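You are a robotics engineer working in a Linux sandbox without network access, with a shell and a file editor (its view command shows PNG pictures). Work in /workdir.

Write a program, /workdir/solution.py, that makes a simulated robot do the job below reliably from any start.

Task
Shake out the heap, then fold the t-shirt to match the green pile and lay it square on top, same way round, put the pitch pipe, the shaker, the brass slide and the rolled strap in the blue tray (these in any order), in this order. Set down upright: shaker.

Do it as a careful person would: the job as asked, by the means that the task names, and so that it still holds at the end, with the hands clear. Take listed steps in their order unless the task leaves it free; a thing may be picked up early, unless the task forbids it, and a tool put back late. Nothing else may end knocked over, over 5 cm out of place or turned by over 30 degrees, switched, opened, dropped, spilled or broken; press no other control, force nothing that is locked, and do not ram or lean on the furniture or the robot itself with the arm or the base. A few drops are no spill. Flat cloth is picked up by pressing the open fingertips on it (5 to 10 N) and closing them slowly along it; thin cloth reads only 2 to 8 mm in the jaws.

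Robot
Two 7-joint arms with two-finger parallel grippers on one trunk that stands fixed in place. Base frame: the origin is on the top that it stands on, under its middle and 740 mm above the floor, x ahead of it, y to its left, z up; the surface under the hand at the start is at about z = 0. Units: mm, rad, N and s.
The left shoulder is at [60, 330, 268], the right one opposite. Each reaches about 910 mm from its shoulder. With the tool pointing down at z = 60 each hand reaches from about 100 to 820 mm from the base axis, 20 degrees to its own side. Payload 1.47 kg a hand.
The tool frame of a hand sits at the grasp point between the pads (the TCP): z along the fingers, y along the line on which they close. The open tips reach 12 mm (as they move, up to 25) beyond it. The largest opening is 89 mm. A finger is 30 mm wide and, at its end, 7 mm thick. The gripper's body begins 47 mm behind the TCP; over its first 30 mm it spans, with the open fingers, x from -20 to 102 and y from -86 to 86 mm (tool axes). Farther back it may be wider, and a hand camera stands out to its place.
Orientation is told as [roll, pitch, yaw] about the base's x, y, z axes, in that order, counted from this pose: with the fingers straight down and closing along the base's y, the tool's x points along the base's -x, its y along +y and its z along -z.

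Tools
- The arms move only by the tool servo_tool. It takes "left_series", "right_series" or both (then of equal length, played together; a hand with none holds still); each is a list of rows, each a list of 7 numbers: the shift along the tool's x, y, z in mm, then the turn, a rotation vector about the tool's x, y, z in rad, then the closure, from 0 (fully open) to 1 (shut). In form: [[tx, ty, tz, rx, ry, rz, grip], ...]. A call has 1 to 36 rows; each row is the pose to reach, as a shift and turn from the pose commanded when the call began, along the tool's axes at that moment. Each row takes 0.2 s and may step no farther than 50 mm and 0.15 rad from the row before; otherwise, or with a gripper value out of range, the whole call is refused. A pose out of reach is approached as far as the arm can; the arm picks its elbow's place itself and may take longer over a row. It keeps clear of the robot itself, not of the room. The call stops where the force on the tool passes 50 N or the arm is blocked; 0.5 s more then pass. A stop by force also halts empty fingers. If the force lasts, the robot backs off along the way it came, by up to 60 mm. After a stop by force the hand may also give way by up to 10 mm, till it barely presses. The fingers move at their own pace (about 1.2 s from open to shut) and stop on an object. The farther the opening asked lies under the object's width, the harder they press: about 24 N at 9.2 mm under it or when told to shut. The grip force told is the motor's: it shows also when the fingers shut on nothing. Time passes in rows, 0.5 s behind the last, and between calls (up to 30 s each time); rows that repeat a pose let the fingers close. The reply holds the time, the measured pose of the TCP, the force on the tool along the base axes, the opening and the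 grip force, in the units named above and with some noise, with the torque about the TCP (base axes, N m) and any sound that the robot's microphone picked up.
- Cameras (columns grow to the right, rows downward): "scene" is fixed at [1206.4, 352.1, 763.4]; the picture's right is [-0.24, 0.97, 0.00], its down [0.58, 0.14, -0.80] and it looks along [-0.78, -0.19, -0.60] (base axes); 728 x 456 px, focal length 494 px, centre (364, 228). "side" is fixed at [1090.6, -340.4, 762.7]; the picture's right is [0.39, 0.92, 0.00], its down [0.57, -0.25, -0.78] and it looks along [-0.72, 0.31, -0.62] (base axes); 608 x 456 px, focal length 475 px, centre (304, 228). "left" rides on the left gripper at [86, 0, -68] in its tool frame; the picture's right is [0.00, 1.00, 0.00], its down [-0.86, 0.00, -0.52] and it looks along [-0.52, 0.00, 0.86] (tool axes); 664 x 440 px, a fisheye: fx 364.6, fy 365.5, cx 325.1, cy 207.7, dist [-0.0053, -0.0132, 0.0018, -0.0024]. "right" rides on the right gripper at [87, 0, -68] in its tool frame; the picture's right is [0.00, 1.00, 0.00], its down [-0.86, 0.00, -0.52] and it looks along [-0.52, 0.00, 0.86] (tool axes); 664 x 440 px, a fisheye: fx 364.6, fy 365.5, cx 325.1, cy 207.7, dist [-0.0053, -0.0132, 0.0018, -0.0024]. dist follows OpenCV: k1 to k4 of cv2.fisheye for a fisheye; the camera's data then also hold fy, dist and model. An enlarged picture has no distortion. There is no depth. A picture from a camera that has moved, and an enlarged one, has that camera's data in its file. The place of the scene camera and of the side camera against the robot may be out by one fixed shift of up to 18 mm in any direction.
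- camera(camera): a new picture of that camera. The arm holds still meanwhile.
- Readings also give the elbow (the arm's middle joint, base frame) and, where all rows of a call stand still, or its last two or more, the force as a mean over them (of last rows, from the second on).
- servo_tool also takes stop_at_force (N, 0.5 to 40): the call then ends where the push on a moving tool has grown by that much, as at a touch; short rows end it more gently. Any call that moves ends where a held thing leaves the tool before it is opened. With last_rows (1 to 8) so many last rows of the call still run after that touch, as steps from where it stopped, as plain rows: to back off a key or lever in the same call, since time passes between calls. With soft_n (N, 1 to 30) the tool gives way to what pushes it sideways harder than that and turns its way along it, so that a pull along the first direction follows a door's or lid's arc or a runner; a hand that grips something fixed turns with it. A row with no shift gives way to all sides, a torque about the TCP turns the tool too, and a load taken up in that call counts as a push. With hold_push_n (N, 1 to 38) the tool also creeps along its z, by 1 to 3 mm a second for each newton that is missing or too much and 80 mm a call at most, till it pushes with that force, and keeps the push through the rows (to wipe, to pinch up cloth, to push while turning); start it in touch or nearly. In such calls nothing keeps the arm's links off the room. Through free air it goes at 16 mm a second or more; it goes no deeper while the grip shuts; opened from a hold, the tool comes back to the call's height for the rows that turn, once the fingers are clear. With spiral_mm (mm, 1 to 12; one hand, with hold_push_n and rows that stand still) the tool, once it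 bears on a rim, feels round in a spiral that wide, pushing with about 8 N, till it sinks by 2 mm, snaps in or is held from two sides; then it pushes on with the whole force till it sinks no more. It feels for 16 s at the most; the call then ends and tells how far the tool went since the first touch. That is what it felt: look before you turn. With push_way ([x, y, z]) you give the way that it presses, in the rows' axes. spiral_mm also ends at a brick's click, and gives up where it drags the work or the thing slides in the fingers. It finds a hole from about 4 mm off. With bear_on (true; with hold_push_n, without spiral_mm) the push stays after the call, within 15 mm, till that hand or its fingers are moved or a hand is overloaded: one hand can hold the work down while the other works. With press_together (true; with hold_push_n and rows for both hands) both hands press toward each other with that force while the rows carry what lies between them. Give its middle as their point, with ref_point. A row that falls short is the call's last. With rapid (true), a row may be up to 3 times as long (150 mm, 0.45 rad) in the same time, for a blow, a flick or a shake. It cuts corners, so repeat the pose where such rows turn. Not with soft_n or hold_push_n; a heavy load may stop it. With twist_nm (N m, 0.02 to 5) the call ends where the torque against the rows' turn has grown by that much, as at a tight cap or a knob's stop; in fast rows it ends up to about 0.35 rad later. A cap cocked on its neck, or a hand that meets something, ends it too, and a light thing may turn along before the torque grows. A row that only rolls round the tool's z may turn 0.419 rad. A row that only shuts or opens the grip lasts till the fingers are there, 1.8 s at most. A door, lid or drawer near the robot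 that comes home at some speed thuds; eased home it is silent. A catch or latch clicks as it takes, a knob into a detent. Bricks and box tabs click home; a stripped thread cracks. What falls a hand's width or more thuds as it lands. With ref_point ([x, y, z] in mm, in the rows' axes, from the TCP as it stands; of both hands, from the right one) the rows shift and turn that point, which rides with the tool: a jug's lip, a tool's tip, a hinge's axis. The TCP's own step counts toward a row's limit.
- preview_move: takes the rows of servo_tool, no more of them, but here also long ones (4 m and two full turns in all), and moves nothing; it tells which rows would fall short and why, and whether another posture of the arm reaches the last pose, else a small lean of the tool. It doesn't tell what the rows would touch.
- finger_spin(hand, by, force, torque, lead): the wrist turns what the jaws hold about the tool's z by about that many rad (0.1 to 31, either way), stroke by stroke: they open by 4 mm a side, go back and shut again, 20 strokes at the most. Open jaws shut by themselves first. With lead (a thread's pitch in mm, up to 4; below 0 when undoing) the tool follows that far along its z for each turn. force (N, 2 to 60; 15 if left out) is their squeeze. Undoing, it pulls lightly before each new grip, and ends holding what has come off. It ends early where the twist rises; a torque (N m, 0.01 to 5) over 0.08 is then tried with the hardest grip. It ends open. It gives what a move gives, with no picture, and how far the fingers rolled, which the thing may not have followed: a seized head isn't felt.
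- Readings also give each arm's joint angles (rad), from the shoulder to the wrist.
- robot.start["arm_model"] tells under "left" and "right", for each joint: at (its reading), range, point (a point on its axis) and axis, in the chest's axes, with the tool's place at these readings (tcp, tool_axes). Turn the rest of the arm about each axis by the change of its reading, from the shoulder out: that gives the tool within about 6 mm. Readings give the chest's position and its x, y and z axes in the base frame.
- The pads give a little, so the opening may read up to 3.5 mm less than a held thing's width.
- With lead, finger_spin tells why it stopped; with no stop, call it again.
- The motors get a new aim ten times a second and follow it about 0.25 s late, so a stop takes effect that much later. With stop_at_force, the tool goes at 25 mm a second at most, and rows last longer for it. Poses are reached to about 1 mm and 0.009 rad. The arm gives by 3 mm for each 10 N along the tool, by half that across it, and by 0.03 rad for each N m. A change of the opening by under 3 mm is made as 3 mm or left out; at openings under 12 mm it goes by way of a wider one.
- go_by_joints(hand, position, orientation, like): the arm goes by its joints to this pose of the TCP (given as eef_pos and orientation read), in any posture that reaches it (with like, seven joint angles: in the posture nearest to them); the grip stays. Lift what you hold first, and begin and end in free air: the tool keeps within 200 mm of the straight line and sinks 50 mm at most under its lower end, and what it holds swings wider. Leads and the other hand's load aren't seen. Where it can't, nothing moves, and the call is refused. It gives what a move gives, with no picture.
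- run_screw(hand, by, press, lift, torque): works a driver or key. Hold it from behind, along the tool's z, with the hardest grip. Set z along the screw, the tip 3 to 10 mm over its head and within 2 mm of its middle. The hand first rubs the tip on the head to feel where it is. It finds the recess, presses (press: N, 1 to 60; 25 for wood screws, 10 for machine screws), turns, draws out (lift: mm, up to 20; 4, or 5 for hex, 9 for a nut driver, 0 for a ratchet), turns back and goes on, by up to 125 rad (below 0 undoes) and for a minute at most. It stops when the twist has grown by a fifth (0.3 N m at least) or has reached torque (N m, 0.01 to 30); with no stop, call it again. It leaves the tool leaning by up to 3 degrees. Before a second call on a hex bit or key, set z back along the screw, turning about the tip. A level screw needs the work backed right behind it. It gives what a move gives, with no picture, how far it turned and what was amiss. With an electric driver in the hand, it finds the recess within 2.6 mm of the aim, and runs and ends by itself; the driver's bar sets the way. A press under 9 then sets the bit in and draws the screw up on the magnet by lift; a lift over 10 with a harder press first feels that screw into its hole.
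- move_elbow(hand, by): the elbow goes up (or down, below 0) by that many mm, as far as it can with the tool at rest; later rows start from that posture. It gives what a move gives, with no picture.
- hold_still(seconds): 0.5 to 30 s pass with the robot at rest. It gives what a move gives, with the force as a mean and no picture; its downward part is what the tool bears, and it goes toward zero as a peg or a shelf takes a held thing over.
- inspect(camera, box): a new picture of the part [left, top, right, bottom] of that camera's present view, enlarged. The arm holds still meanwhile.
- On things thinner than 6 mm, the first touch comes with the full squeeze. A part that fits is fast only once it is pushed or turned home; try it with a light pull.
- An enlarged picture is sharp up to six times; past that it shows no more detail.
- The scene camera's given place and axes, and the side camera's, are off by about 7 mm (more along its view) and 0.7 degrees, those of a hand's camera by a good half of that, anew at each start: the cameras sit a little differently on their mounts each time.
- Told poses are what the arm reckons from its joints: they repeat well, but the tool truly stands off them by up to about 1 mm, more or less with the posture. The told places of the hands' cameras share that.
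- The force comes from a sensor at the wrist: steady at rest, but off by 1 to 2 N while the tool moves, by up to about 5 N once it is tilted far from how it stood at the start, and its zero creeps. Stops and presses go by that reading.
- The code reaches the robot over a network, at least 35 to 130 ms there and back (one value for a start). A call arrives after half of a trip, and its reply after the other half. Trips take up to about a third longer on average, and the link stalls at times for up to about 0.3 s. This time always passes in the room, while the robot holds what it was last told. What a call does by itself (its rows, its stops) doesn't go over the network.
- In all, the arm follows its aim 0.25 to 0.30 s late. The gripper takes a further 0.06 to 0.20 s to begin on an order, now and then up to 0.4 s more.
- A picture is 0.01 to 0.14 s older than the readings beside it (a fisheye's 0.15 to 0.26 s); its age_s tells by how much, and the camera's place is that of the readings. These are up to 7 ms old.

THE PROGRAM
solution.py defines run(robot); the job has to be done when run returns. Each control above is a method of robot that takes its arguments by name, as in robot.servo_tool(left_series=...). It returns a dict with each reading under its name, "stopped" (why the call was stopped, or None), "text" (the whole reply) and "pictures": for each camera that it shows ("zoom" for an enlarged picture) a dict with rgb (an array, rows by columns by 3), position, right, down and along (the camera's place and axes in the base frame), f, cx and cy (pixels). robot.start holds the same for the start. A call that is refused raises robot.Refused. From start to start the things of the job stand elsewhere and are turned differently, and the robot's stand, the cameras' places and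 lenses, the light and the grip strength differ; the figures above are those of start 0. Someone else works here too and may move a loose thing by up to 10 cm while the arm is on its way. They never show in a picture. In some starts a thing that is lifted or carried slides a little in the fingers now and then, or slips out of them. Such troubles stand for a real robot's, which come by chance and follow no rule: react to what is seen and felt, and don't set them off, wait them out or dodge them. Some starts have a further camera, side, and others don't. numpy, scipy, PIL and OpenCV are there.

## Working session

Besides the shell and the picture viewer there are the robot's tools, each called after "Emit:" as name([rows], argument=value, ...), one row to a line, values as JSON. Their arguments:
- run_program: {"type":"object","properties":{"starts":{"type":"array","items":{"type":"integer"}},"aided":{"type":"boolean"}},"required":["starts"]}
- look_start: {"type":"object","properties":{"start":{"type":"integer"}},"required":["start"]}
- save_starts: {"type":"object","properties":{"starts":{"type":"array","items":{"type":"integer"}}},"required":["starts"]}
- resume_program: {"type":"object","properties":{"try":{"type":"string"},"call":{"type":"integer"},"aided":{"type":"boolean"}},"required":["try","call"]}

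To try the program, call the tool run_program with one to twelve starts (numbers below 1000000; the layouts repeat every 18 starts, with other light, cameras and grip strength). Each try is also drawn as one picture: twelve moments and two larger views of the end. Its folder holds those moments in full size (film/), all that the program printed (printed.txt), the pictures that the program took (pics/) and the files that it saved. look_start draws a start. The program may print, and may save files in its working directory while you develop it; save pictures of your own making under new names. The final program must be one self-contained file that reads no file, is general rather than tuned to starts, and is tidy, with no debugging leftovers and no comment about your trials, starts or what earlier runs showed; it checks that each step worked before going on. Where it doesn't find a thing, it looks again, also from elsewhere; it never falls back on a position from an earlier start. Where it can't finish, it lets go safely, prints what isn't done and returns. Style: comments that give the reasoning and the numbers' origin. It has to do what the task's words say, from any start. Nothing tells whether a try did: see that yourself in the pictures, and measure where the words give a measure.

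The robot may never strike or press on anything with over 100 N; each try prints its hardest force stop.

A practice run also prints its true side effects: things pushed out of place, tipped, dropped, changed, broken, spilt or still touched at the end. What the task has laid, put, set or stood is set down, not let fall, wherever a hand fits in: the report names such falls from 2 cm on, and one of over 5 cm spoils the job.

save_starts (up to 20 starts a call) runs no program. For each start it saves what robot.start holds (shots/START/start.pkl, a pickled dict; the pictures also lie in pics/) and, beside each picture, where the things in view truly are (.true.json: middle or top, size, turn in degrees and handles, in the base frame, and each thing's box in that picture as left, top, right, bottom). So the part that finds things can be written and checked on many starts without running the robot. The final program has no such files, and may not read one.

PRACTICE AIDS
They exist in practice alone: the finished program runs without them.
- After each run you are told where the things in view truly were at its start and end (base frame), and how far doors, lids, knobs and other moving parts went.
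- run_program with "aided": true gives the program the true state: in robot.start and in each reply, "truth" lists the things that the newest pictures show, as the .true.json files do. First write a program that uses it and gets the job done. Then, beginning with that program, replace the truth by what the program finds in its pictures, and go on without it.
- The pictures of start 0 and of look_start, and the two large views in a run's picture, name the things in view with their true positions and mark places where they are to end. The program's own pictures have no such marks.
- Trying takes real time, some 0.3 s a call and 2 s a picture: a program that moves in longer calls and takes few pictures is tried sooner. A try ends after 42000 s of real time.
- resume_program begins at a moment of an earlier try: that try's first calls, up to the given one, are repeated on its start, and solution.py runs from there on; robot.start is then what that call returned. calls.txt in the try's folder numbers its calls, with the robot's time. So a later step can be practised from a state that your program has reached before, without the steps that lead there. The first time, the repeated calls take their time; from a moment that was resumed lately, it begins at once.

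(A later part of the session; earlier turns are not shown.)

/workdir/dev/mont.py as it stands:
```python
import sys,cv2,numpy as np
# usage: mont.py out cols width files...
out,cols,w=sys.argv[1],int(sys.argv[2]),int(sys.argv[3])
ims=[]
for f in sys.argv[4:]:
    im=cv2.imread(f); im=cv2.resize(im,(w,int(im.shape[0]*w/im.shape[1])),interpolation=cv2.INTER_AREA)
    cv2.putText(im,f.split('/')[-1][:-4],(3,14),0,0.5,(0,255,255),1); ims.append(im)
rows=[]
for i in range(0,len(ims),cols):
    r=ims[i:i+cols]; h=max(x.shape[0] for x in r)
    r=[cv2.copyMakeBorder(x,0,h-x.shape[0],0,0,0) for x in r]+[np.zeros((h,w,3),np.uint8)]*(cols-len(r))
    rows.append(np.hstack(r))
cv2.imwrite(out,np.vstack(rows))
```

```bash
cd /workdir && for s in 126 127 128 129 130 132 133 135 136 137 138 142; do echo "=== $s"; grep -E "e=([1-9][0-9]+) " runs/014_start$s/log.txt | cut -c1-400 | head -6; done
```

```text
=== 126
  t=22.7 dt=3.3 wall=12 n=20 {'stop_at_force': 1.5} r:[308.0, -250.1, 73.6] e=44 F[0.2, 0.1, 0.5] w=0.0 stopped in row 13 (right hand): the force on the tool changed by as much as was asked; the commanded pose now lies on the row's line, as far along as the tool got
  t=47.2 dt=1.6 wall=62 n=15 {'stop_at_force': 2.5} l:[518.9, 332.3, 430.3] e=60 F[-0.1, -2.4, 0.0] w=2.5 r:[519.8, -99.1, 431.1] e=59 F[0.3, 2.5, -0.7] w=3.7 stopped in row 5 (right hand): the force on the tool changed by as much as was asked; the commanded pose now lies on the row's line, as far along as the tool got
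=== 127
  t=21.1 dt=3.3 wall=12 n=20 {'stop_at_force': 1.5} r:[284.9, -324.4, 73.5] e=44 F[-0.1, 0.1, 0.0] w=0.0 stopped in row 13 (right hand): the force on the tool changed by as much as was asked; the commanded pose now lies on the row's line, as far along as the tool got
  t=41.9 dt=1.9 wall=72 n=15 {'stop_at_force': 2.5} l:[520.0, 263.2, 430.0] e=53 F[0.3, -2.1, -0.2] w=2.8 r:[519.5, -182.3, 430.4] e=52 F[0.0, 2.2, -0.2] w=2.0 stopped in row 7 (left hand): the force on the tool changed by as much as was asked; the commanded pose now lies on the row's line, as far along as the tool got
  t=177.1 dt=3.2 wall=174 n=4  l:[220.8, -251.1, 141.1] e=15 F[0.5, -0.1, 0.0] w=50.0 r:[210.0, -390.2, 157.1] e=1 F[0.9, -0.7, -0.1] w=49.6 left hand out of reach, approached as far as the arm can: row 4 (row 4: the arm would meet the other arm; short by 14.0 mm and 0.0 rad)
  t=177.9 dt=0.8 wall=3 n=10 {'rapid': True} l:[220.3, -250.9, 143.2] e=871 F[0.5, 0.3, -0.2] w=50.0 r:[210.2, -391.0, 170.6] e=200 F[0.7, -0.2, -0.4] w=49.6 left hand out of reach, approached as far as the arm can: row 1 (row 1: the arm would meet the other arm; short by 27.0 mm and 0.0 rad)
  t=179.7 dt=1.8 wall=5 n=9 {'rapid': True} l:[220.4, -251.1, 143.4] e=684 F[0.5, 0.4, -0.2] w=88.8 r:[210.3, -390.9, 170.4] e=307 F[0.7, -0.4, -0.4] w=88.8 left hand out of reach, approached as far as the arm can: row 1 (row 1: the arm would meet the other arm; short by 27.0 mm and 0.0 rad)
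  t=180.6 dt=0.9 wall=3 n=10 {'rapid': True} l:[220.4, -251.1, 143.4] e=842 F[0.5, 0.4, -0.1] w=88.8 r:[210.3, -390.9, 170.4] e=307 F[0.7, -0.4, -0.5] w=88.8 left hand out of reach, approached as far as the arm can: row 1 (row 1: the arm would meet the other arm; short by 27.0 mm and 0.0 rad)
=== 128
  t=20.1 dt=3.2 wall=13 n=20 {'stop_at_force': 1.5} r:[293.5, -469.8, 73.9] e=44 F[-0.1, 0.0, -0.1] w=0.0 stopped in row 13 (right hand): the force on the tool changed by as much as was asked; the commanded pose now lies on the row's line, as far along as the tool got
  t=46.3 dt=3.2 wall=102 n=15 {'stop_at_force': 2.5} l:[520.9, 147.8, 430.5] e=20 F[-0.1, -1.9, -0.3] w=3.3 r:[521.4, -361.6, 429.0] e=20 F[-0.2, 2.1, -0.1] w=1.7 stopped in row 13 (right hand): the force on the tool changed by as much as was asked; the commanded pose now lies on the row's line, as far along as the tool got
=== 129
  t=22.3 dt=3.4 wall=14 n=20 {'stop_at_force': 1.5} r:[361.3, -244.1, 71.8] e=42 F[-1.3, -0.3, 1.8] w=0.0 stopped in row 14 (right hand): the force on the tool changed by as much as was asked; the commanded pose now lies on the row's line, as far along as the tool got
  t=45.6 dt=3.2 wall=106 n=15 {'stop_at_force': 2.5} l:[520.2, 370.7, 430.3] e=20 F[-0.3, -2.8, -0.6] w=2.5 r:[519.2, -140.5, 430.3] e=19 F[-0.3, 2.7, -0.4] w=2.1 stopped in row 13 (right hand): the force on the tool changed by as much as was asked; the commanded pose now lies on the row's line, as far along as the tool got
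  t=153.7 dt=2.6 wall=89 n=4  l:[708.0, 183.6, 56.8] e=59 F[-0.4, -0.5, 0.1] w=38.0 r:[701.6, 42.4, 56.2] e=60 F[0.0, -0.1, 0.1] w=38.4 right hand out of reach, approached as far as the arm can: row 2 (row 2: the arm is stretched; short by 5.0 mm and 0.0 rad)
  t=155.0 dt=1.3 wall=40 n=10 {'rapid': True} l:[708.3, 183.1, 112.7] e=297 F[-0.8, -0.5, -0.1] w=38.0 r:[699.4, 41.1, 101.0] e=775 F[-0.1, -0.3, -0.1] w=38.4 right hand out of reach, approached as far as the arm can: row 1 (row 1: the arm is stretched; short by 12.0 mm and 0.0 rad)
  t=156.9 dt=1.9 wall=26 n=9 {'rapid': True} l:[707.9, 182.8, 170.2] e=394 F[-0.4, -0.4, -0.1] w=88.7 r:[696.1, 39.6, 134.8] e=760 F[0.0, -0.4, 0.2] w=88.7 right hand out of reach, approached as far as the arm can: row 1 (row 1: the arm is stretched; short by 35.0 mm and 0.0 rad)
  t=159.1 dt=2.2 wall=7 n=8 {'rapid': True} l:[707.7, 182.9, 170.3] e=587 F[-0.4, -0.6, -0.4] w=88.7 r:[694.0, 39.2, 156.9] e=511 F[0.2, -0.4, 0.0] w=88.7 right hand out of reach, approached as far as the arm can: row 1 (row 1: the arm is stretched; short by 12.0 mm and 0.0 rad)
=== 130
  t=21.1 dt=3.3 wall=13 n=20 {'stop_at_force': 1.5} r:[331.2, -189.8, 72.9] e=43 F[0.1, 0.0, -0.2] w=0.0 stopped in row 13 (right hand): the force on the tool changed by as much as was asked; the commanded pose now lies on the row's line, as far along as the tool got
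  t=42.2 dt=2.0 wall=72 n=15 {'stop_at_force': 2.5} l:[519.0, 391.2, 429.9] e=50 F[0.1, -1.7, -0.3] w=2.0 r:[517.9, -60.2, 432.5] e=49 F[0.3, 1.9, -0.3] w=2.0 stopped in row 7 (left hand): the force on the tool changed by as much as was asked; the commanded pose now lies on the row's line, as far along as the tool got
  t=151.6 dt=1.1 wall=12 n=10 {'rapid': True} l:[703.5, 242.0, 169.7] e=249 F[0.2, -0.1, -0.4] w=37.5 r:[699.9, 96.2, 148.7] e=805 F[0.4, 0.3, -0.3] w=38.1 right hand out of reach, approached as far as the arm can: row 1 (row 1: the arm is stretched; short by 21.0 mm and 0.0 rad)
=== 132
  t=21.9 dt=3.3 wall=12 n=20 {'stop_at_force': 1.5} r:[308.6, -310.4, 73.4] e=43 F[-0.2, -0.2, -0.1] w=0.0 stopped in row 14 (right hand): the force on the tool changed by as much as was asked; the commanded pose now lies on the row's line, as far along as the tool got
  t=43.8 dt=3.0 wall=115 n=15 {'stop_at_force': 2.5} l:[519.3, 314.0, 430.5] e=26 F[-0.1, -2.4, -0.2] w=2.0 r:[520.0, -185.2, 430.0] e=25 F[0.0, 1.7, -0.7] w=2.0 stopped in row 12 (left hand): the force on the tool changed by as much as was asked; the commanded pose now lies on the row's line, as far along as the tool got
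  t=191.9 dt=2.9 wall=83 n=4  l:[223.4, -260.0, 96.5] e=59 F[-0.4, 0.0, -0.1] w=49.7 r:[256.6, -394.8, 126.8] e=29 F[-0.4, -0.3, -0.9] w=50.1 left hand out of reach, approached as far as the arm can: row 3 (row 3: the arm would meet the other arm; short by 26.0 mm and 0.0 rad)
  t=193.0 dt=1.1 wall=6 n=10 {'rapid': True} l:[223.1, -260.1, 166.9] e=873 F[-0.2, 0.8, -0.2] w=49.7 r:[257.2, -394.6, 170.6] e=205 F[-0.8, -0.4, -1.1] w=50.1 left hand out of reach, approached as far as the arm can: row 1 (row 1: the arm would meet the other arm; short by 3.0 mm and 0.0 rad)
=== 133
  t=21.2 dt=3.5 wall=17 n=20 {'stop_at_force': 1.5} r:[274.2, -81.1, 69.9] e=40 F[-0.7, -1.1, 3.7] w=0.0 stopped in row 15 (right hand): the force on the tool changed by as much as was asked; the commanded pose now lies on the row's line, as far along as the tool got
  t=37.7 dt=2.0 wall=84 n=15 {'stop_at_force': 2.5} l:[519.0, 393.7, 429.0] e=51 F[0.1, -2.2, -0.3] w=2.0 r:[520.1, -55.7, 429.7] e=49 F[0.3, 2.5, -0.2] w=2.0 stopped in row 7 (left hand): the force on the tool changed by as much as was asked; the commanded pose now lies on the row's line, as far along as the tool got
  t=142.4 dt=0.8 wall=22 n=10 {'rapid': True} l:[679.7, 345.2, 170.7] e=257 F[-0.6, 0.3, 0.6] w=38.4 r:[676.1, 193.7, 118.4] e=887 F[0.4, -0.2, -0.3] w=38.0 right hand out of reach, approached as far as the arm can: row 1 (row 1: the arm is stretched; short by 52.0 mm and 0.0 rad)
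  t=144.0 dt=1.6 wall=5 n=9 {'rapid': True} l:[679.4, 345.6, 170.2] e=470 F[0.0, -0.1, 0.2] w=88.4 r:[674.5, 191.7, 148.1] e=561 F[0.5, 0.2, -0.1] w=88.4 right hand out of reach, approached as far as the arm can: row 1 (row 1: the arm is stretched; short by 21.0 mm and 0.0 rad)
  t=237.0 dt=1.6 wall=5 n=8 {'stop_at_force': 6} l:[173.0, 576.0, 71.8] e=23 F[0.0, 0.2, -0.2] w=52.8 stopped in row 5 (left hand): the force on the tool changed by as much as was asked; the commanded pose now lies on the row's line, as far along as the tool got
  t=251.1 dt=1.5 wall=5 n=11  l:[185.4, 626.9, 92.8] e=176 F[0.0, -0.1, 0.4] w=0.0 stopped in row 5 (left hand): the held thing left the tool; the commanded pose is now the measured one
=== 135
  t=23.0 dt=3.4 wall=14 n=20 {'stop_at_force': 1.5} r:[315.0, -443.3, 73.1] e=43 F[-0.2, 0.1, -0.1] w=0.0 stopped in row 14 (right hand): the force on the tool changed by as much as was asked; the commanded pose now lies on the row's line, as far along as the tool got
  t=45.0 dt=3.2 wall=96 n=15 {'stop_at_force': 2.5} l:[518.3, 194.4, 428.6] e=24 F[-0.1, -2.0, -0.4] w=2.0 r:[519.9, -311.0, 428.8] e=21 F[0.0, 2.3, -0.3] w=2.4 stopped in row 13 (left hand): the force on the tool changed by as much as was asked; the commanded pose now lies on the row's line, as far along as the tool got
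=== 136
  t=20.7 dt=3.4 wall=14 n=20 {'stop_at_force': 1.5} r:[331.7, -398.3, 69.9] e=40 F[-0.9, 0.1, 2.2] w=0.0 stopped in row 14 (right hand): the force on the tool changed by as much as was asked; the commanded pose now lies on the row's line, as far along as the tool got
  t=59.4 dt=3.0 wall=103 n=15 {'stop_at_force': 2.5} l:[520.0, 207.1, 428.9] e=26 F[-0.4, -1.9, -0.2] w=2.9 r:[520.4, -292.2, 430.1] e=25 F[0.1, 2.5, -0.1] w=3.2 stopped in row 12 (right hand): the force on the tool changed by as much as was asked; the commanded pose now lies on the row's line, as far along as the tool got
=== 137
  t=20.9 dt=3.2 wall=13 n=20 {'stop_at_force': 1.5} r:[347.6, -468.1, 73.3] e=43 F[0.3, 0.1, 0.2] w=0.0 stopped in row 13 (right hand): the force on the tool changed by as much as was asked; the commanded pose now lies on the row's line, as far along as the tool got
  t=58.1 dt=3.0 wall=90 n=15 {'stop_at_force': 2.5} l:[518.7, 146.3, 429.5] e=27 F[0.1, -2.6, -0.2] w=2.0 r:[521.0, -352.6, 429.8] e=24 F[0.2, 2.4, -0.1] w=2.8 stopped in row 12 (left hand): the force on the tool changed by as much as was asked; the commanded pose now lies on the row's line, as far along as the tool got
  t=164.1 dt=2.0 wall=70 n=4  l:[706.8, -37.4, 53.1] e=63 F[0.2, -0.7, 0.4] w=37.9 r:[707.1, -179.8, 55.1] e=61 F[0.7, 0.4, -0.4] w=38.4 left hand out of reach, approached as far as the arm can: row 2 (row 2: the arm is stretched; short by 6.0 mm and 0.0 rad)
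  t=166.5 dt=2.4 wall=42 n=10 {'rapid': True} l:[703.8, -36.6, 99.8] e=774 F[0.1, -0.7, 0.0] w=37.9 r:[707.2, -180.3, 112.0] e=299 F[0.7, 0.3, -0.5] w=38.4 left hand out of reach, approached as far as the arm can: row 1 (row 1: joint 3 at its end (1 is at the shoulder); short by 12.0 mm and 0.0 rad)
  t=168.5 dt=2.0 wall=6 n=9 {'rapid': True} l:[700.1, -36.1, 134.5] e=759 F[-0.1, -0.4, 0.0] w=88.8 r:[707.4, -180.1, 170.2] e=395 F[0.5, 0.3, -0.4] w=88.8 left hand out of reach, approached as far as the arm can: row 1 (row 1: the arm is stretched; short by 36.0 mm and 0.0 rad)
  t=169.9 dt=1.4 wall=5 n=9 {'rapid': True} l:[698.4, -34.9, 157.2] e=751 F[-0.1, -0.4, 0.2] w=88.8 r:[707.4, -180.2, 170.0] e=527 F[0.4, 0.4, -0.4] w=88.8 left hand out of reach, approached as far as the arm can: row 1 (row 1: the arm is stretched; short by 12.0 mm and 0.0 rad)
=== 138
  t=22.4 dt=3.2 wall=13 n=20 {'stop_at_force': 1.5} r:[329.7, -377.8, 73.7] e=44 F[-0.1, 0.1, 0.1] w=0.0 stopped in row 13 (right hand): the force on the tool changed by as much as was asked; the commanded pose now lies on the row's line, as far along as the tool got
  t=58.0 dt=3.0 wall=86 n=15 {'stop_at_force': 2.5} l:[519.5, 251.1, 428.4] e=28 F[0.5, -2.1, -0.3] w=3.6 r:[519.9, -243.4, 430.4] e=27 F[-0.1, 2.4, -0.6] w=3.1 stopped in row 12 (right hand): the force on the tool changed by as much as was asked; the commanded pose now lies on the row's line, as far along as the tool got
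  t=195.3 dt=4.0 wall=219 n=4  l:[230.4, -348.6, 95.1] e=63 F[0.6, 0.3, -0.3] w=50.1 r:[280.9, -481.2, 128.0] e=28 F[-0.1, 0.5, 0.0] w=50.4 left hand out of reach, approached as far as the arm can: row 3 (row 3: the arm would meet the other arm; short by 30.0 mm and 0.0 rad)
  t=196.9 dt=1.6 wall=27 n=11 {'rapid': True} l:[235.5, -305.7, 179.5] e=913 F[0.4, 0.1, -0.3] w=54.0 r:[282.5, -470.6, 191.0] e=186 F[-0.3, 0.7, -0.3] w=54.3 left hand out of reach, approached as far as the arm can: row 2 (row 2: the arm would meet the other arm; short by 62.0 mm and 0.105 rad)
  t=198.8 dt=1.9 wall=5 n=9 {'rapid': True} l:[242.0, -302.3, 170.0] e=683 F[8.3, -8.5, -14.0] w=84.8 r:[289.3, -485.8, 217.5] e=192 F[0.1, -0.2, -0.1] w=88.8 left hand out of reach, approached as far as the arm can: row 2 (row 2: the arm would meet the other arm; short by 96.0 mm and 0.209 rad) the right upper arm leant on something, up to 18 N
  t=202.4 dt=3.6 wall=10 n=10 {'rapid': True} l:[308.3, 514.0, 349.6] e=17 F[0.4, 0.0, -0.4] w=88.8 r:[329.6, -580.0, 380.4] e=1 F[0.0, 0.3, -0.5] w=88.8 the right upper arm leant on something, up to 32 N
=== 142
  t=23.9 dt=3.4 wall=14 n=20 {'stop_at_force': 1.5} r:[243.5, -573.8, 72.7] e=43 F[-0.5, 0.4, 0.9] w=0.0 stopped in row 14 (right hand): the force on the tool changed by as much as was asked; the commanded pose now lies on the row's line, as far along as the tool got
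  t=50.2 dt=3.5 wall=96 n=15 {'stop_at_force': 2.5} l:[520.5, 140.7, 429.6] e=14 F[0.1, -2.0, -0.4] w=3.0 r:[519.2, -377.8, 429.8] e=17 F[-0.1, 1.9, -0.1] w=1.5 stopped in row 14 (left hand): the force on the tool changed by as much as was asked; the commanded pose now lies on the row's line, as far along as the tool got
  t=196.2 dt=1.6 wall=6 n=12 {'rapid': True} l:[206.3, -337.1, 194.3] e=944 F[-0.8, -0.4, 1.9] w=57.7 r:[155.2, -602.1, 208.2] e=159 F[-0.6, -0.2, 0.2] w=57.4 left hand out of reach, approached as far as the arm can: row 3 (row 3: the arm would meet the other arm; short by 77.0 mm and 0.14 rad)
  t=198.2 dt=2.0 wall=7 n=11 {'rapid': True} l:[213.1, -332.6, 190.3] e=939 F[5.6, 0.7, -3.3] w=87.0 r:[160.4, -598.9, 244.2] e=287 F[-0.3, -0.2, 0.1] w=88.8 left hand out of reach, approached as far as the arm can: row 2 (row 2: the arm would meet the other arm; short by 102.0 mm and 0.192 rad) the right upper arm leant on something, up to 10 N
```

```bash
cd /workdir && head -c 1500 runs/014_start138/calls.txt; echo; ls runs/014_start138/film runs/014_start138/pics | tr '\n' ' '; python3 dev/mont.py viz/m.jpg 3 660 $(for s in 127 128 132 137 138 142; do ls runs/014_start$s/pics/*_scene.png | tail -1; done)
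```

```text
1 3.2 s servo_tool
2 3.3 s camera
3 5.9 s servo_tool
4 6.0 s camera
5 9.3 s servo_tool
6 9.3 s camera
7 9.4 s camera
8 11.1 s servo_tool
9 11.2 s camera
10 11.2 s camera
11 14.7 s servo_tool
12 14.8 s camera
13 14.8 s camera
14 16.5 s servo_tool
15 16.6 s camera
16 16.6 s camera
17 19.2 s servo_tool
18 22.4 s servo_tool
19 23.8 s servo_tool
20 23.9 s camera
21 25.8 s servo_tool
22 25.9 s camera
23 27.1 s servo_tool
24 27.2 s camera
25 29.9 s servo_tool
26 32.1 s servo_tool
27 32.9 s servo_tool
28 33.7 s servo_tool
29 35.6 s servo_tool
30 36.8 s servo_tool
31 38.8 s servo_tool
32 41.0 s servo_tool
33 41.1 s camera
34 43.3 s servo_tool
35 44.8 s servo_tool
36 50.4 s servo_tool
37 55.0 s servo_tool
38 58.0 s servo_tool
39 59.6 s servo_tool
40 59.7 s camera
41 63.5 s servo_tool
42 66.3 s servo_tool
43 68.7 s servo_tool
44 68.8 s camera
45 71.3 s servo_tool
46 72.7 s servo_tool
47 78.3 s servo_tool
48 82.0 s servo_tool
49 83.6 s servo_tool
50 85.0 s servo_tool
51 87.7 s servo_tool
52 89.7 s servo_tool
53 92.1 s servo_tool
54 92.2 s camera
55 94.4 s servo_tool
56 95.8 s servo_tool
57 97.2 s servo_tool
58 99.7 s servo_tool
59 102.5 s servo_tool
60 105.0 s servo_tool
61 106.4 s servo_tool
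62 112.1 s servo_tool
63 113.7 s servo_tool
64 115.9 s servo_tool
65 119.2 s servo_tool
66 119.3 s camera
67 121.2 s servo_tool
68 122.6 s servo_tool
69 124.0 s servo_tool
70 127.7 s servo_tool
71 130.5 s servo_tool
72 132.9 s servo_tool
73 134.3 s servo_tool
74 139.9 s servo_tool
75 142.7 s servo_t
runs/014_start138/film: 00_0s.png 01_16s.png 02_36s.png 03_58s.png 04_73s.png 05_90s.png 06_119s.png 07_148s.png 08_176s.png 09_202s.png 10_241s.png 11_283s.png  runs/014_start138/pics: 000_left.json 000_left.png 000_right.json 000_right.png 000_scene.json 000_scene.png 000_side.json 000_side.png 002_right.json 002_right.png 005_left.json 005_left.png 007_right.json 007_right.png 008_left.json 008_left.png 011_right.json 011_right.png 012_left.json 012_left.png 014_right.json 014_right.png 015_left.json 015_left.png 018_right.json 018_right.png 019_left.json 019_left.png 024_right.json 024_right.png 026_right.json 026_right.png 028_right.json 028_right.png 040_left.json 040_left.png 049_scene.json 049_scene.png 054_left.json 054_left.png 068_left.json 068_left.png 084_left.json 084_left.png 099_left.json 099_left.png 123_left.json 123_left.png 125_right.json 125_right.png 157_scene.json 157_scene.png 160_right.json 160_right.png 161_zoom.json 161_zoom.png 163_left.json 163_left.png 166_left.json 166_left.png 169_left.json 169_left.png 179_left.json 179_left.png 181_left.json 181_left.png 184_left.json 184_left.png 194_left.json 194_left.png 197_left.json 197_left.png 200_left.json 200_left.png 210_left.json 210_left.png 212_left.json 212_left.png 215_left.json 215_left.png 225_left.json 225_left.png 227_left.json 227_left.png 
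```

View /workdir/viz/m.jpg

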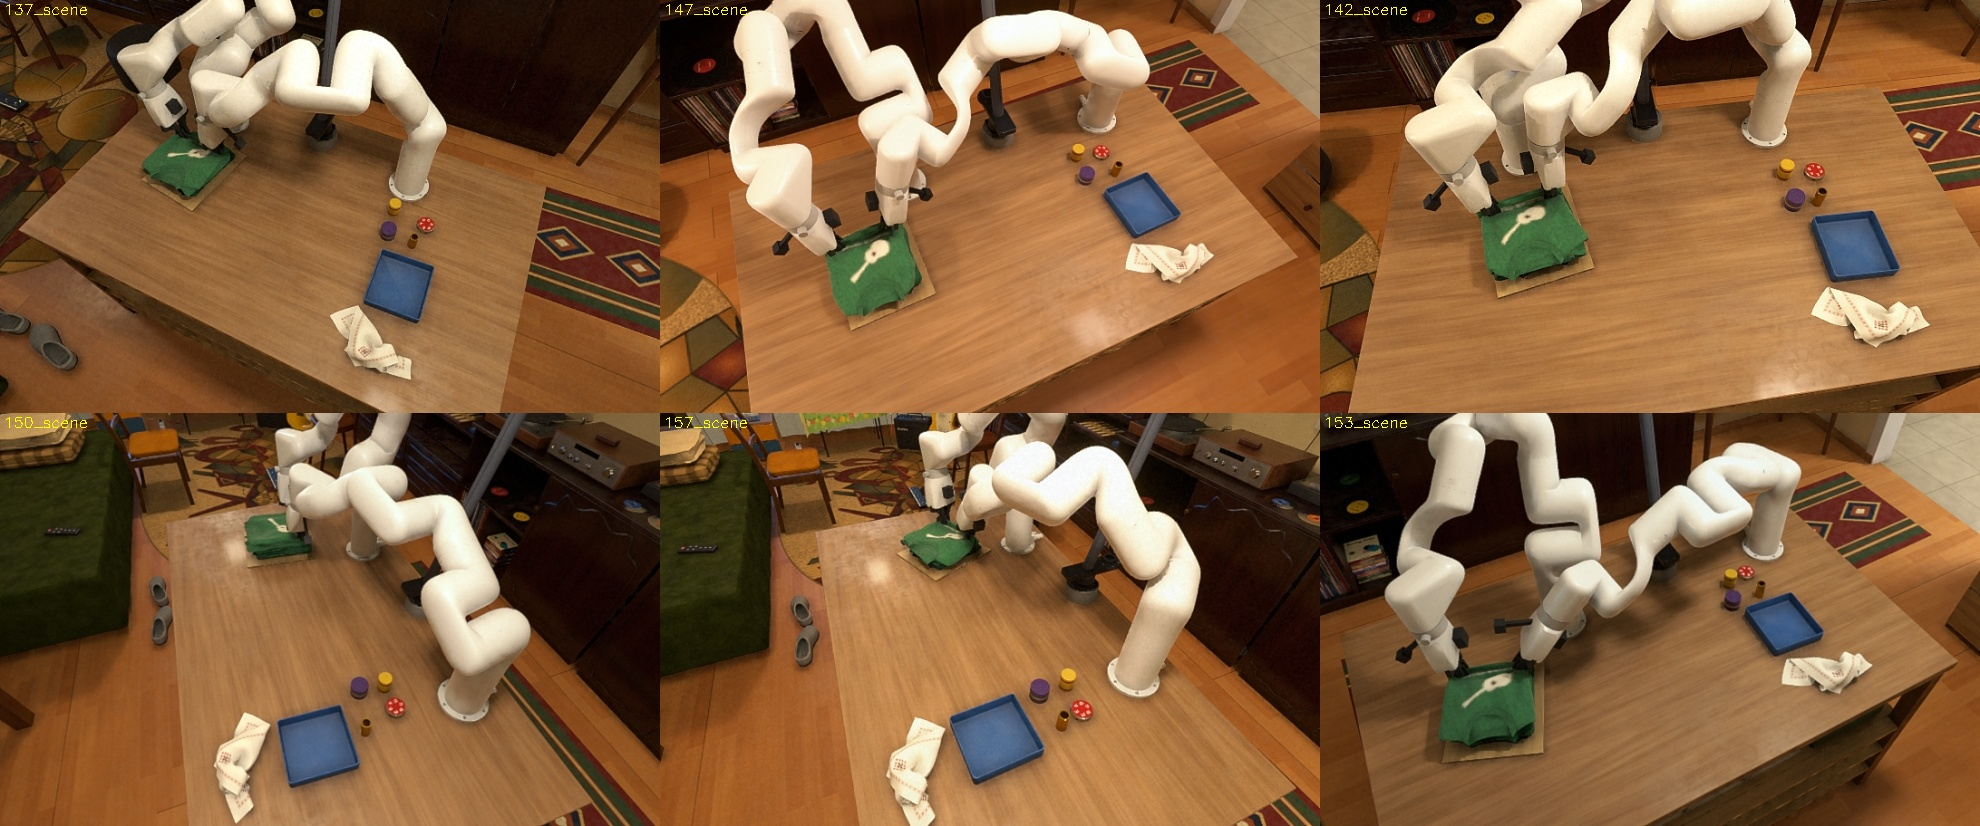

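```bash
cd /workdir && python3 dev/mont.py viz/m.jpg 2 900 runs/014_start128/pics/*_zoom.png runs/014_start137/pics/*_zoom.png runs/014_start128/film/11*.png runs/014_start142/film/11*.png; for s in 126 127 128 132 137 138 142; do echo $s; grep TRUTH runs/014_start$s/log.txt | uniq | cut -c1-200 | tail -5; done
```

```text
126
  TRUTH [[686.0, 279.0, 9.0], [677.0, -41.0, 12.0], [361.0, -113.0, 11.0], [376.0, 320.0, 12.0]] [266.0, 113.0, 3.0] 27.0 0.97
  TRUTH [[698.0, 161.0, 19.0], [685.0, 92.0, 16.0], [413.0, -88.0, 11.0], [410.0, 311.0, 12.0]] [275.0, 114.0, 2.0] 25.0 0.75
  TRUTH [[692.0, 150.0, 17.0], [683.0, 101.0, 13.0], [419.0, 141.0, 30.0], [412.0, 108.0, 7.0]] [277.0, 114.0, 4.0] 43.0 0.53
  TRUTH [[679.0, 144.0, 15.0], [671.0, 95.0, 9.0], [553.0, 146.0, 9.0], [569.0, 103.0, 21.0]] [688.0, 110.0, 23.0] 52.0 0.27
  TRUTH [[380.0, -190.0, 69.0], [410.0, -245.0, 59.0], [282.0, -250.0, 58.0], [314.0, -279.0, 67.0]] [409.0, -206.0, 53.0] 84.0 0.28
127
  TRUTH [[659.0, 205.0, 6.0], [661.0, -113.0, 2.0], [336.0, -163.0, 1.0], [355.0, 227.0, 15.0]] [241.0, 44.0, 5.0] 31.0 0.95
  TRUTH [[661.0, 96.0, 18.0], [661.0, 1.0, 17.0], [365.0, -158.0, 1.0], [383.0, 222.0, 14.0]] [247.0, 47.0, 2.0] 30.0 0.77
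  TRUTH [[655.0, 88.0, 20.0], [658.0, 10.0, 15.0], [370.0, 64.0, 22.0], [379.0, 64.0, 7.0]] [249.0, 46.0, 3.0] 50.0 0.56
  TRUTH [[650.0, 82.0, 14.0], [654.0, 10.0, 9.0], [558.0, 47.0, 11.0], [547.0, 78.0, 9.0]] [652.0, 30.0, 33.0] 53.0 0.28
  TRUTH [[403.0, -292.0, 64.0], [385.0, -384.0, 61.0], [313.0, -337.0, 61.0], [283.0, -286.0, 62.0]] [399.0, -335.0, 61.0] 85.0 0.3
128
  TRUTH [[638.0, 57.0, 5.0], [638.0, -268.0, 5.0], [330.0, -297.0, 1.0], [329.0, 42.0, 7.0]] [221.0, -106.0, 2.0] 30.0 0.94
  TRUTH [[650.0, -66.0, 15.0], [652.0, -155.0, 11.0], [361.0, -291.0, 1.0], [358.0, 32.0, 7.0]] [232.0, -101.0, 2.0] 27.0 0.74
  TRUTH [[644.0, -71.0, 13.0], [651.0, -151.0, 12.0], [352.0, -123.0, 18.0], [345.0, -32.0, 22.0]] [234.0, -99.0, 2.0] 47.0 0.55
  TRUTH [[619.0, -63.0, 8.0], [629.0, -134.0, 8.0], [533.0, -101.0, 8.0], [532.0, -20.0, 14.0]] [623.0, -110.0, 23.0] 52.0 0.27
  TRUTH [[345.0, -438.0, 56.0], [361.0, -529.0, 57.0], [286.0, -480.0, 55.0], [289.0, -400.0, 68.0]] [406.0, -478.0, 51.0] 92.0 0.3
132
  TRUTH [[676.0, 225.0, 5.0], [680.0, -97.0, 4.0], [369.0, -124.0, 1.0], [382.0, 228.0, 7.0]] [268.0, 71.0, 2.0] 32.0 0.92
  TRUTH [[655.0, 214.0, 4.0], [676.0, -40.0, 20.0], [398.0, 39.0, 25.0], [385.0, 121.0, 15.0]] [270.0, 72.0, 2.0] 49.0 0.58
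  TRUTH [[704.0, 128.0, 22.0], [690.0, 29.0, 19.0], [406.0, 39.0, 25.0], [407.0, 125.0, 15.0]] [281.0, 88.0, 2.0] 48.0 0.55
  TRUTH [[687.0, 136.0, 14.0], [677.0, 31.0, 15.0], [588.0, 52.0, 5.0], [625.0, 107.0, 12.0]] [694.0, 56.0, 6.0] 40.0 0.3
  TRUTH [[412.0, -223.0, 60.0], [420.0, -317.0, 58.0], [331.0, -327.0, 54.0], [343.0, -265.0, 62.0]] [427.0, -293.0, 57.0] 82.0 0.3
137
  TRUTH [[681.0, 57.0, 2.0], [678.0, -263.0, 4.0], [370.0, -306.0, 4.0], [363.0, 57.0, 9.0]] [271.0, -98.0, 2.0] 24.0 0.93
  TRUTH [[706.0, -62.0, 20.0], [683.0, -147.0, 15.0], [403.0, -294.0, 6.0], [392.0, 47.0, 8.0]] [279.0, -97.0, 9.0] 26.0 0.71
  TRUTH [[697.0, -78.0, 19.0], [676.0, -144.0, 13.0], [416.0, -89.0, 18.0], [378.0, -60.0, 11.0]] [279.0, -96.0, 2.0] 40.0 0.53
  TRUTH [[692.0, -77.0, 18.0], [674.0, -141.0, 11.0], [542.0, -105.0, 12.0], [543.0, -55.0, 22.0]] [687.0, -103.0, 15.0] 46.0 0.27
  TRUTH [[477.0, -436.0, 66.0], [451.0, -549.0, 55.0], [328.0, -480.0, 61.0], [332.0, -426.0, 66.0]] [448.0, -504.0, 64.0] 90.0 0.29
138
  TRUTH [[681.0, 161.0, 2.0], [677.0, -155.0, 13.0], [366.0, -225.0, 8.0], [375.0, 208.0, 14.0]] [265.0, 1.0, 2.0] 26.0 0.95
  TRUTH [[700.0, 46.0, 17.0], [686.0, -41.0, 15.0], [406.0, -200.0, 10.0], [413.0, 200.0, 14.0]] [271.0, 2.0, 2.0] 30.0 0.73
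  TRUTH [[697.0, 42.0, 16.0], [681.0, -35.0, 11.0], [410.0, 38.0, 26.0], [407.0, 41.0, 7.0]] [273.0, 3.0, 2.0] 41.0 0.56
  TRUTH [[692.0, 39.0, 13.0], [676.0, -37.0, 8.0], [564.0, 32.0, 10.0], [552.0, 34.0, 25.0]] [700.0, 6.0, 5.0] 50.0 0.3
  TRUTH [[435.0, -326.0, 59.0], [444.0, -407.0, 58.0], [340.0, -359.0, 64.0], [295.0, -363.0, 70.0]] [419.0, -336.0, 60.0] 87.0 0.31
142
  TRUTH [[603.0, -29.0, 3.0], [601.0, -344.0, 11.0], [284.0, -373.0, 1.0], [301.0, -15.0, 15.0]] [184.0, -194.0, 2.0] 33.0 0.92
  TRUTH [[568.0, -39.0, 2.0], [568.0, -340.0, 10.0], [285.0, -226.0, 30.0], [307.0, -175.0, 8.0]] [185.0, -192.0, 2.0] 32.0 0.59
  TRUTH [[622.0, -132.0, 17.0], [601.0, -251.0, 28.0], [305.0, -225.0, 29.0], [329.0, -174.0, 8.0]] [203.0, -193.0, 2.0] 32.0 0.54
  TRUTH [[609.0, -130.0, 13.0], [598.0, -222.0, 12.0], [548.0, -220.0, 12.0], [491.0, -125.0, 15.0]] [630.0, -189.0, 6.0] 38.0 0.28
  TRUTH [[320.0, -583.0, 59.0], [325.0, -624.0, 60.0], [258.0, -617.0, 62.0], [242.0, -522.0, 65.0]] [340.0, -608.0, 52.0] 88.0 0.28
```

View /workdir/viz/m.jpg

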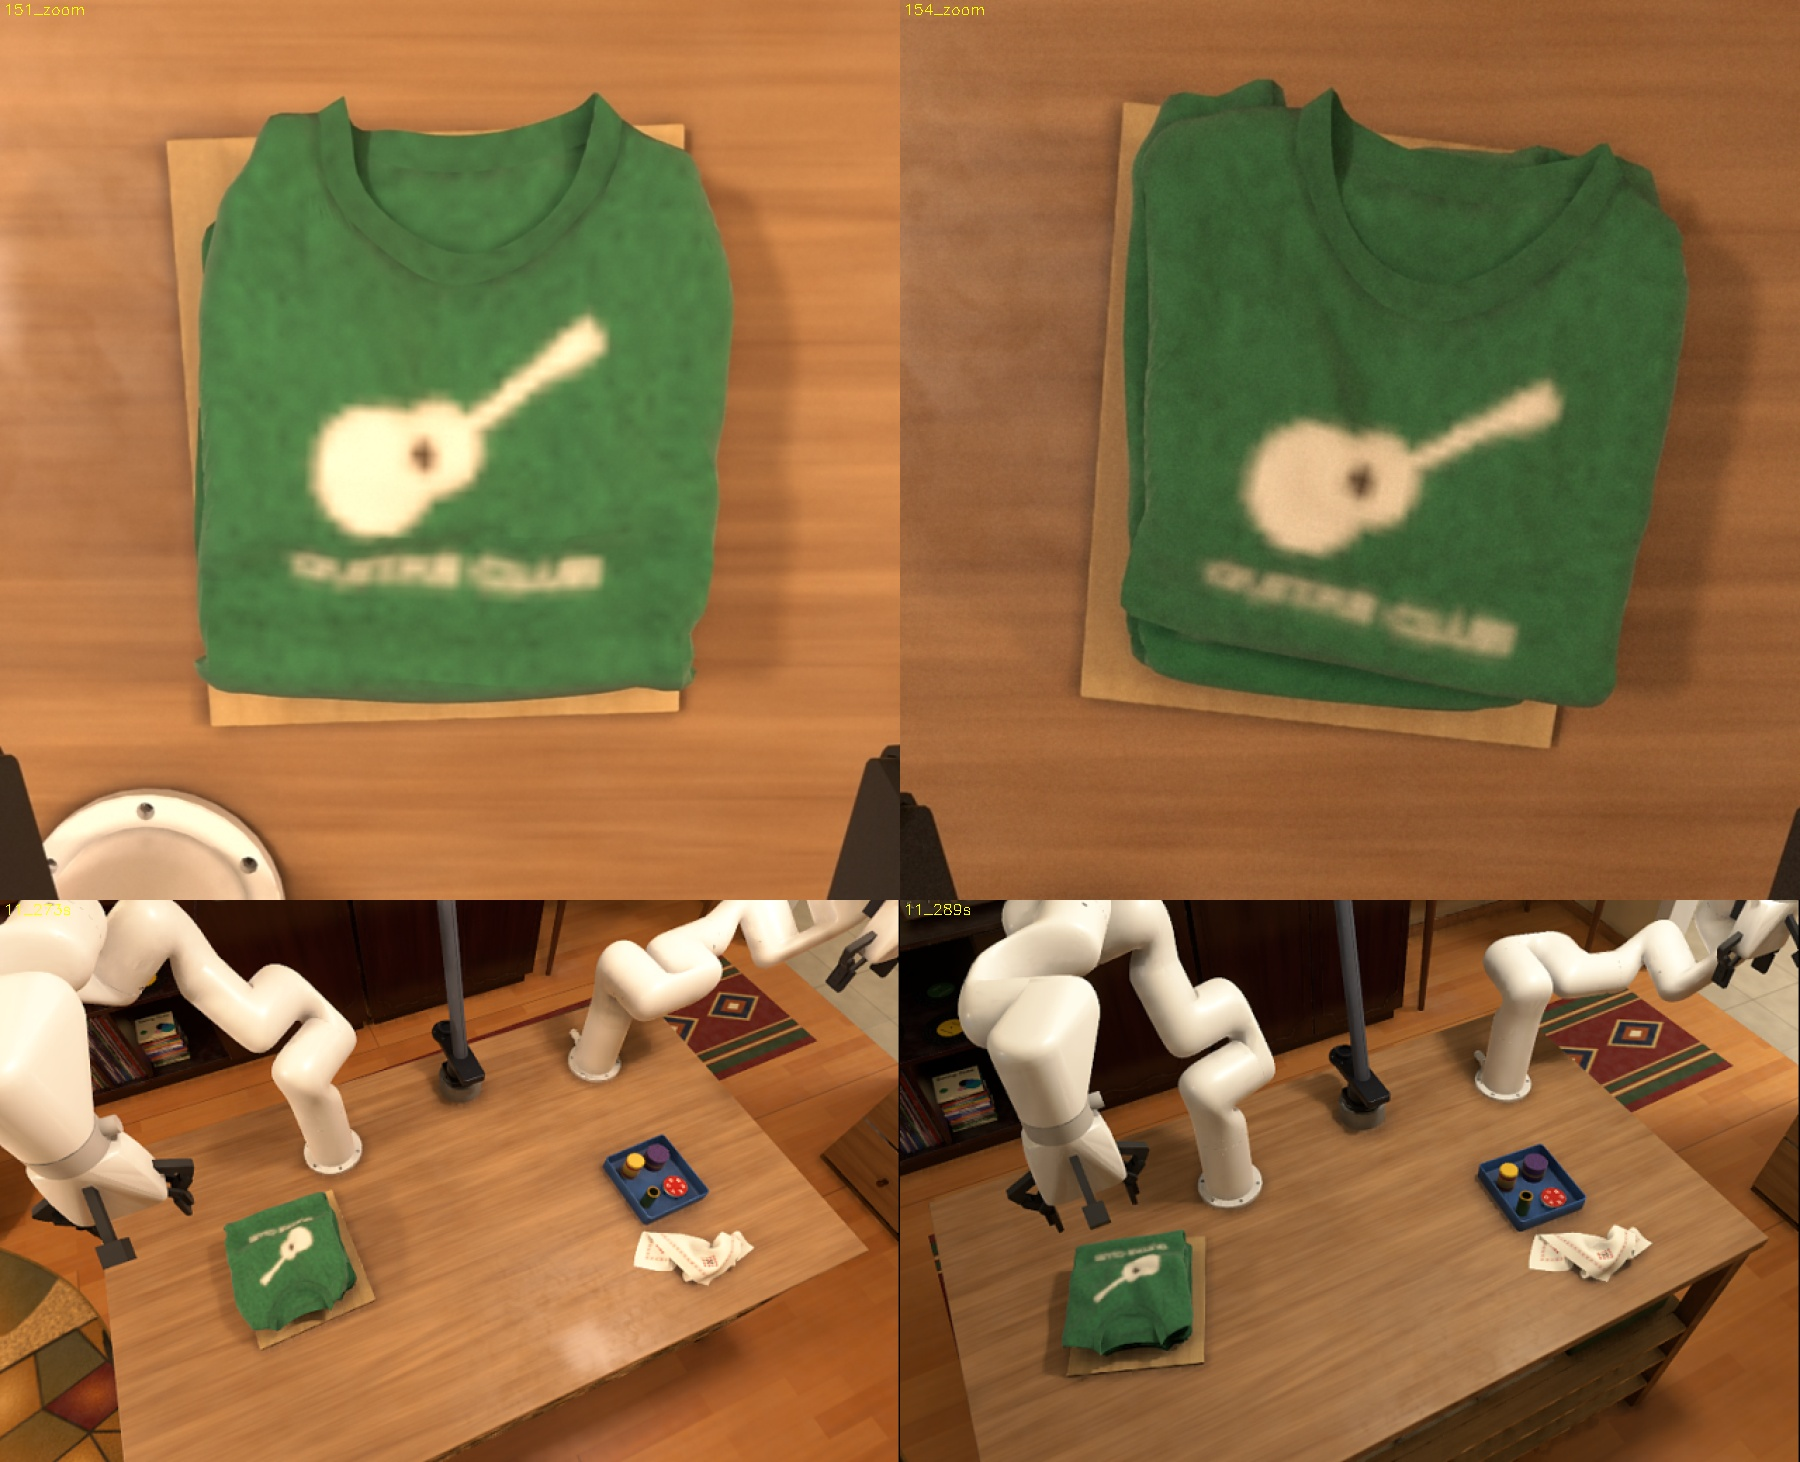

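```bash
cd /workdir && for s in 130 132 137; do echo "=== $s"; sed -n '/^LAID/,$p' runs/014_start$s/log.txt | grep -vE "TRUTH|SKETCH|rapid" | grep -B14 -A9 TROUBLE | cut -c1-230; done
```

```text
=== 130
   err shaker [-2.87 -0.08] 0
   err rolled strap [-2.41 -1.2 ] 0
   err tray [-4.  -1.1] (array([ 1., -0.]), 154.0, 146.00003051757812)
   see ('pitch', 18.3, [96.0, 1010.0], None) ('pitch', 26.1, [187.0, 979.0], None) ('pitch', 0.5, [473.0, 531.0], None) ('pitch', 5.2, [121.0, 832.0], None) ('pitch', 6.2, [192.0, 839.0], None) ('rolle', 1.3, [397.0, 540.0], None)
   err brass slide [-2.83  3.39] 0
   err rolled strap [-2.3   4.72] 0
   err shaker [-1.86 -0.09] 0
   err pitch pipe [-1.04  1.09] 0
   err tray [-3.14  3.77] (array([ 1.  , -0.01]), 155.7856757333367, 149.16058422201445)
grasp shaker 5.5 [1. 0.] 0 59.6
   there shaker 0.95
  t=248.3 dt=1.9 wall=5 n=2  l:[235.4, 415.9, 88.1] e=1 F[0.0, -0.1, 0.1] w=52.9
  t=250.5 dt=2.2 wall=6 n=8 {'stop_at_force': 6} l:[234.8, 416.3, 49.5] e=2 F[0.1, 0.0, 0.0] w=52.9
  t=252.2 dt=1.7 wall=6 n=1  l:[234.8, 416.2, 49.5] e=2 F[0.2, 0.1, 0.0] w=0.0
TROUBLE the shaker was missed
  t=254.0 dt=1.8 wall=5 n=1  l:[234.8, 416.2, 49.3] e=2 F[0.2, 0.1, 0.1] w=70.0
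   see ('pitch', 7.5, [172.0, 855.0], None) ('pitch', 9.5, [245.0, 856.0], None) ('rolle', 0.8, [399.0, 535.0], None) ('shake', 65.1, [471.0, 850.0], array([1., 0.])) ('shake', 0.6, [190.0, 435.0], None) ('brass', 8.7, [272.0, 822
   err rolled strap [-0.4  -0.02] 0
   err shaker [-2.5   0.52] 0
   err tray [-3.   0.8] (array([ 1., -0.]), 156.0, 145.0)
   see ('pitch', 20.1, [106.0, 1022.0], None) ('pitch', 24.6, [207.0, 989.0], None) ('pitch', 0.6, [473.0, 532.0], None) ('pitch', 5.6, [55.0, 853.0], None) ('pitch', 4.6, [139.0, 834.0], None) ('pitch', 6.1, [211.0, 840.0], None)
   err rolled strap [-1.45  5.18] 0
   err brass slide [-2.35  3.67] 0
   err pitch pipe [-1.21  1.53] 0
=== 132
   err rolled strap [-0.1  -2.63] 0
   err shaker [ 2.53 -0.43] 0
   err tray [-1.43 -0.9 ] (array([ 1.  , -0.02]), 153.62874180123873, 144.1169435201574)
   see ('pitch', 22.3, [102.0, 928.0], None) ('pitch', 29.3, [198.0, 895.0], None) ('pitch', 0.7, [489.0, 459.0], None) ('pitch', 3.3, [128.0, 733.0], None) ('pitch', 6.9, [55.0, 749.0], None) ('pitch', 5.8, [203.0, 739.0], None) 
   err rolled strap [0.38 5.12] 0
   err brass slide [-0.81  5.8 ] 0
   err shaker [4.43 2.02] 0
   err pitch pipe [-0.19  1.68] 0
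   err tray [-0.34  5.3 ] (array([ 1.  , -0.01]), 154.48636559130705, 147.77839366783445)
grasp shaker 3.1 [1. 0.] -0.2 41.1
   there shaker 0.89
  t=262.2 dt=1.2 wall=4 n=2  l:[226.9, 335.1, 86.0] e=2 F[-0.6, 0.0, -0.3] w=52.4
  t=264.4 dt=2.2 wall=8 n=8 {'stop_at_force': 6} l:[227.8, 335.2, 51.0] e=1 F[-0.2, 0.1, -0.2] w=52.4
  t=266.1 dt=1.7 wall=5 n=1  l:[227.8, 335.1, 51.0] e=1 F[-0.3, 0.2, -0.1] w=0.0
TROUBLE the shaker was missed
  t=268.0 dt=1.9 wall=9 n=1  l:[227.8, 335.2, 51.0] e=1 F[-0.4, 0.2, 0.1] w=69.9
   see ('pitch', 12.9, [182.0, 770.0], None) ('pitch', 15.1, [256.0, 766.0], None) ('shake', 55.6, [493.0, 762.0], array([1., 0.])) ('shake', 1.1, [255.0, 278.0], None) ('rolle', 0.6, [417.0, 455.0], None)
   err shaker [4.51 1.65] 0
   err rolled strap [ 2.43 -1.72] 0
   err tray [0.4  0.02] (array([ 1.  , -0.03]), 155.10565593797855, 144.7041772595046)
   see ('pitch', 22.2, [118.0, 941.0], None) ('pitch', 9.5, [69.0, 757.0], None) ('pitch', 26.6, [217.0, 907.0], None) ('pitch', 3.5, [148.0, 738.0], None) ('pitch', 1.1, [488.0, 459.0], None) ('pitch', 5.8, [223.0, 742.0], None) 
   err rolled strap [0.79 4.89] 0
   err brass slide [-0.77  5.68] 0
   err pitch pipe [-0.9   1.74] 0
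=== 137
   err shaker [-1.51 -1.43] 0
   err rolled strap [ 1.41 -0.9 ] 0
   err pitch pipe [-0.85 -0.61] 0
   err tray [ 1.26 -0.87] (array([ 1.  , -0.06]), 158.13448252682417, 148.17238689943963)
   see ('shake', 77.8, [398.0, 738.0], array([0.97, 0.26])) ('shake', 0.8, [235.0, 228.0], None) ('brass', 1.1, [486.0, 279.0], None) ('rolle', 1.1, [304.0, 222.0], None) ('pitch', 16.3, [91.0, 814.0], None) ('pitch', 41.8, [178.0
   err brass slide [ 0.88 -0.48] 0
   err rolled strap [1.58 0.65] 0
   err shaker [-0.77 -3.2 ] 0
   err pitch pipe [-0.07 -2.25] 0
   err tray [ 1.26 -0.87] (array([ 1.  , -0.06]), 158.13448252682417, 148.17238689943963)
grasp rolled strap 6.5 [1. 0.] 0 36.9
   there rolled strap 0.96
  t=223.0 dt=1.1 wall=4 n=2  l:[303.9, 219.4, 74.7] e=1 F[0.3, -0.3, 0.2] w=62.4
  t=224.5 dt=1.5 wall=6 n=8 {'stop_at_force': 6} l:[303.8, 219.7, 61.0] e=25 F[-0.1, -0.3, 0.7] w=62.4 stopped in row 5 (left hand): the force on the tool changed by as much as was asked; the commanded pose now lies on the row's l
TROUBLE the fingers met something beside the rolled strap
  t=225.8 dt=1.3 wall=4 n=1  l:[303.8, 219.7, 61.0] e=0 F[-0.2, -0.6, 0.0] w=69.6
   see ('shake', 62.9, [476.0, 647.0], array([1., 0.])) ('shake', 0.8, [236.0, 230.0], None) ('rolle', 0.7, [285.0, 166.0], None) ('pitch', 6.0, [155.0, 651.0], None) ('pitch', 0.5, [234.0, 297.0], None) ('pitch', 8.0, [228.0, 652
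   err shaker [-0.31 -1.05] 0
   err rolled strap [1.21 0.13] 0
   err pitch pipe [-1.25 -0.13] 0
   err tray [1.41 0.23] (array([ 1.  , -0.06]), 158.0853119407119, 148.5776296167532)
   see ('shake', 69.4, [432.0, 743.0], array([1., 0.])) ('shake', 0.7, [235.0, 228.0], None) ('shake', 4.7, [233.0, 660.0], array([0.26, 0.97])) ('brass', 1.1, [486.0, 279.0], None) ('brass', 5.5, [314.0, 652.0], None) ('rolle', 1
   err rolled strap [0.76 1.26] 0
   err brass slide [ 0.64 -0.45] 0
```

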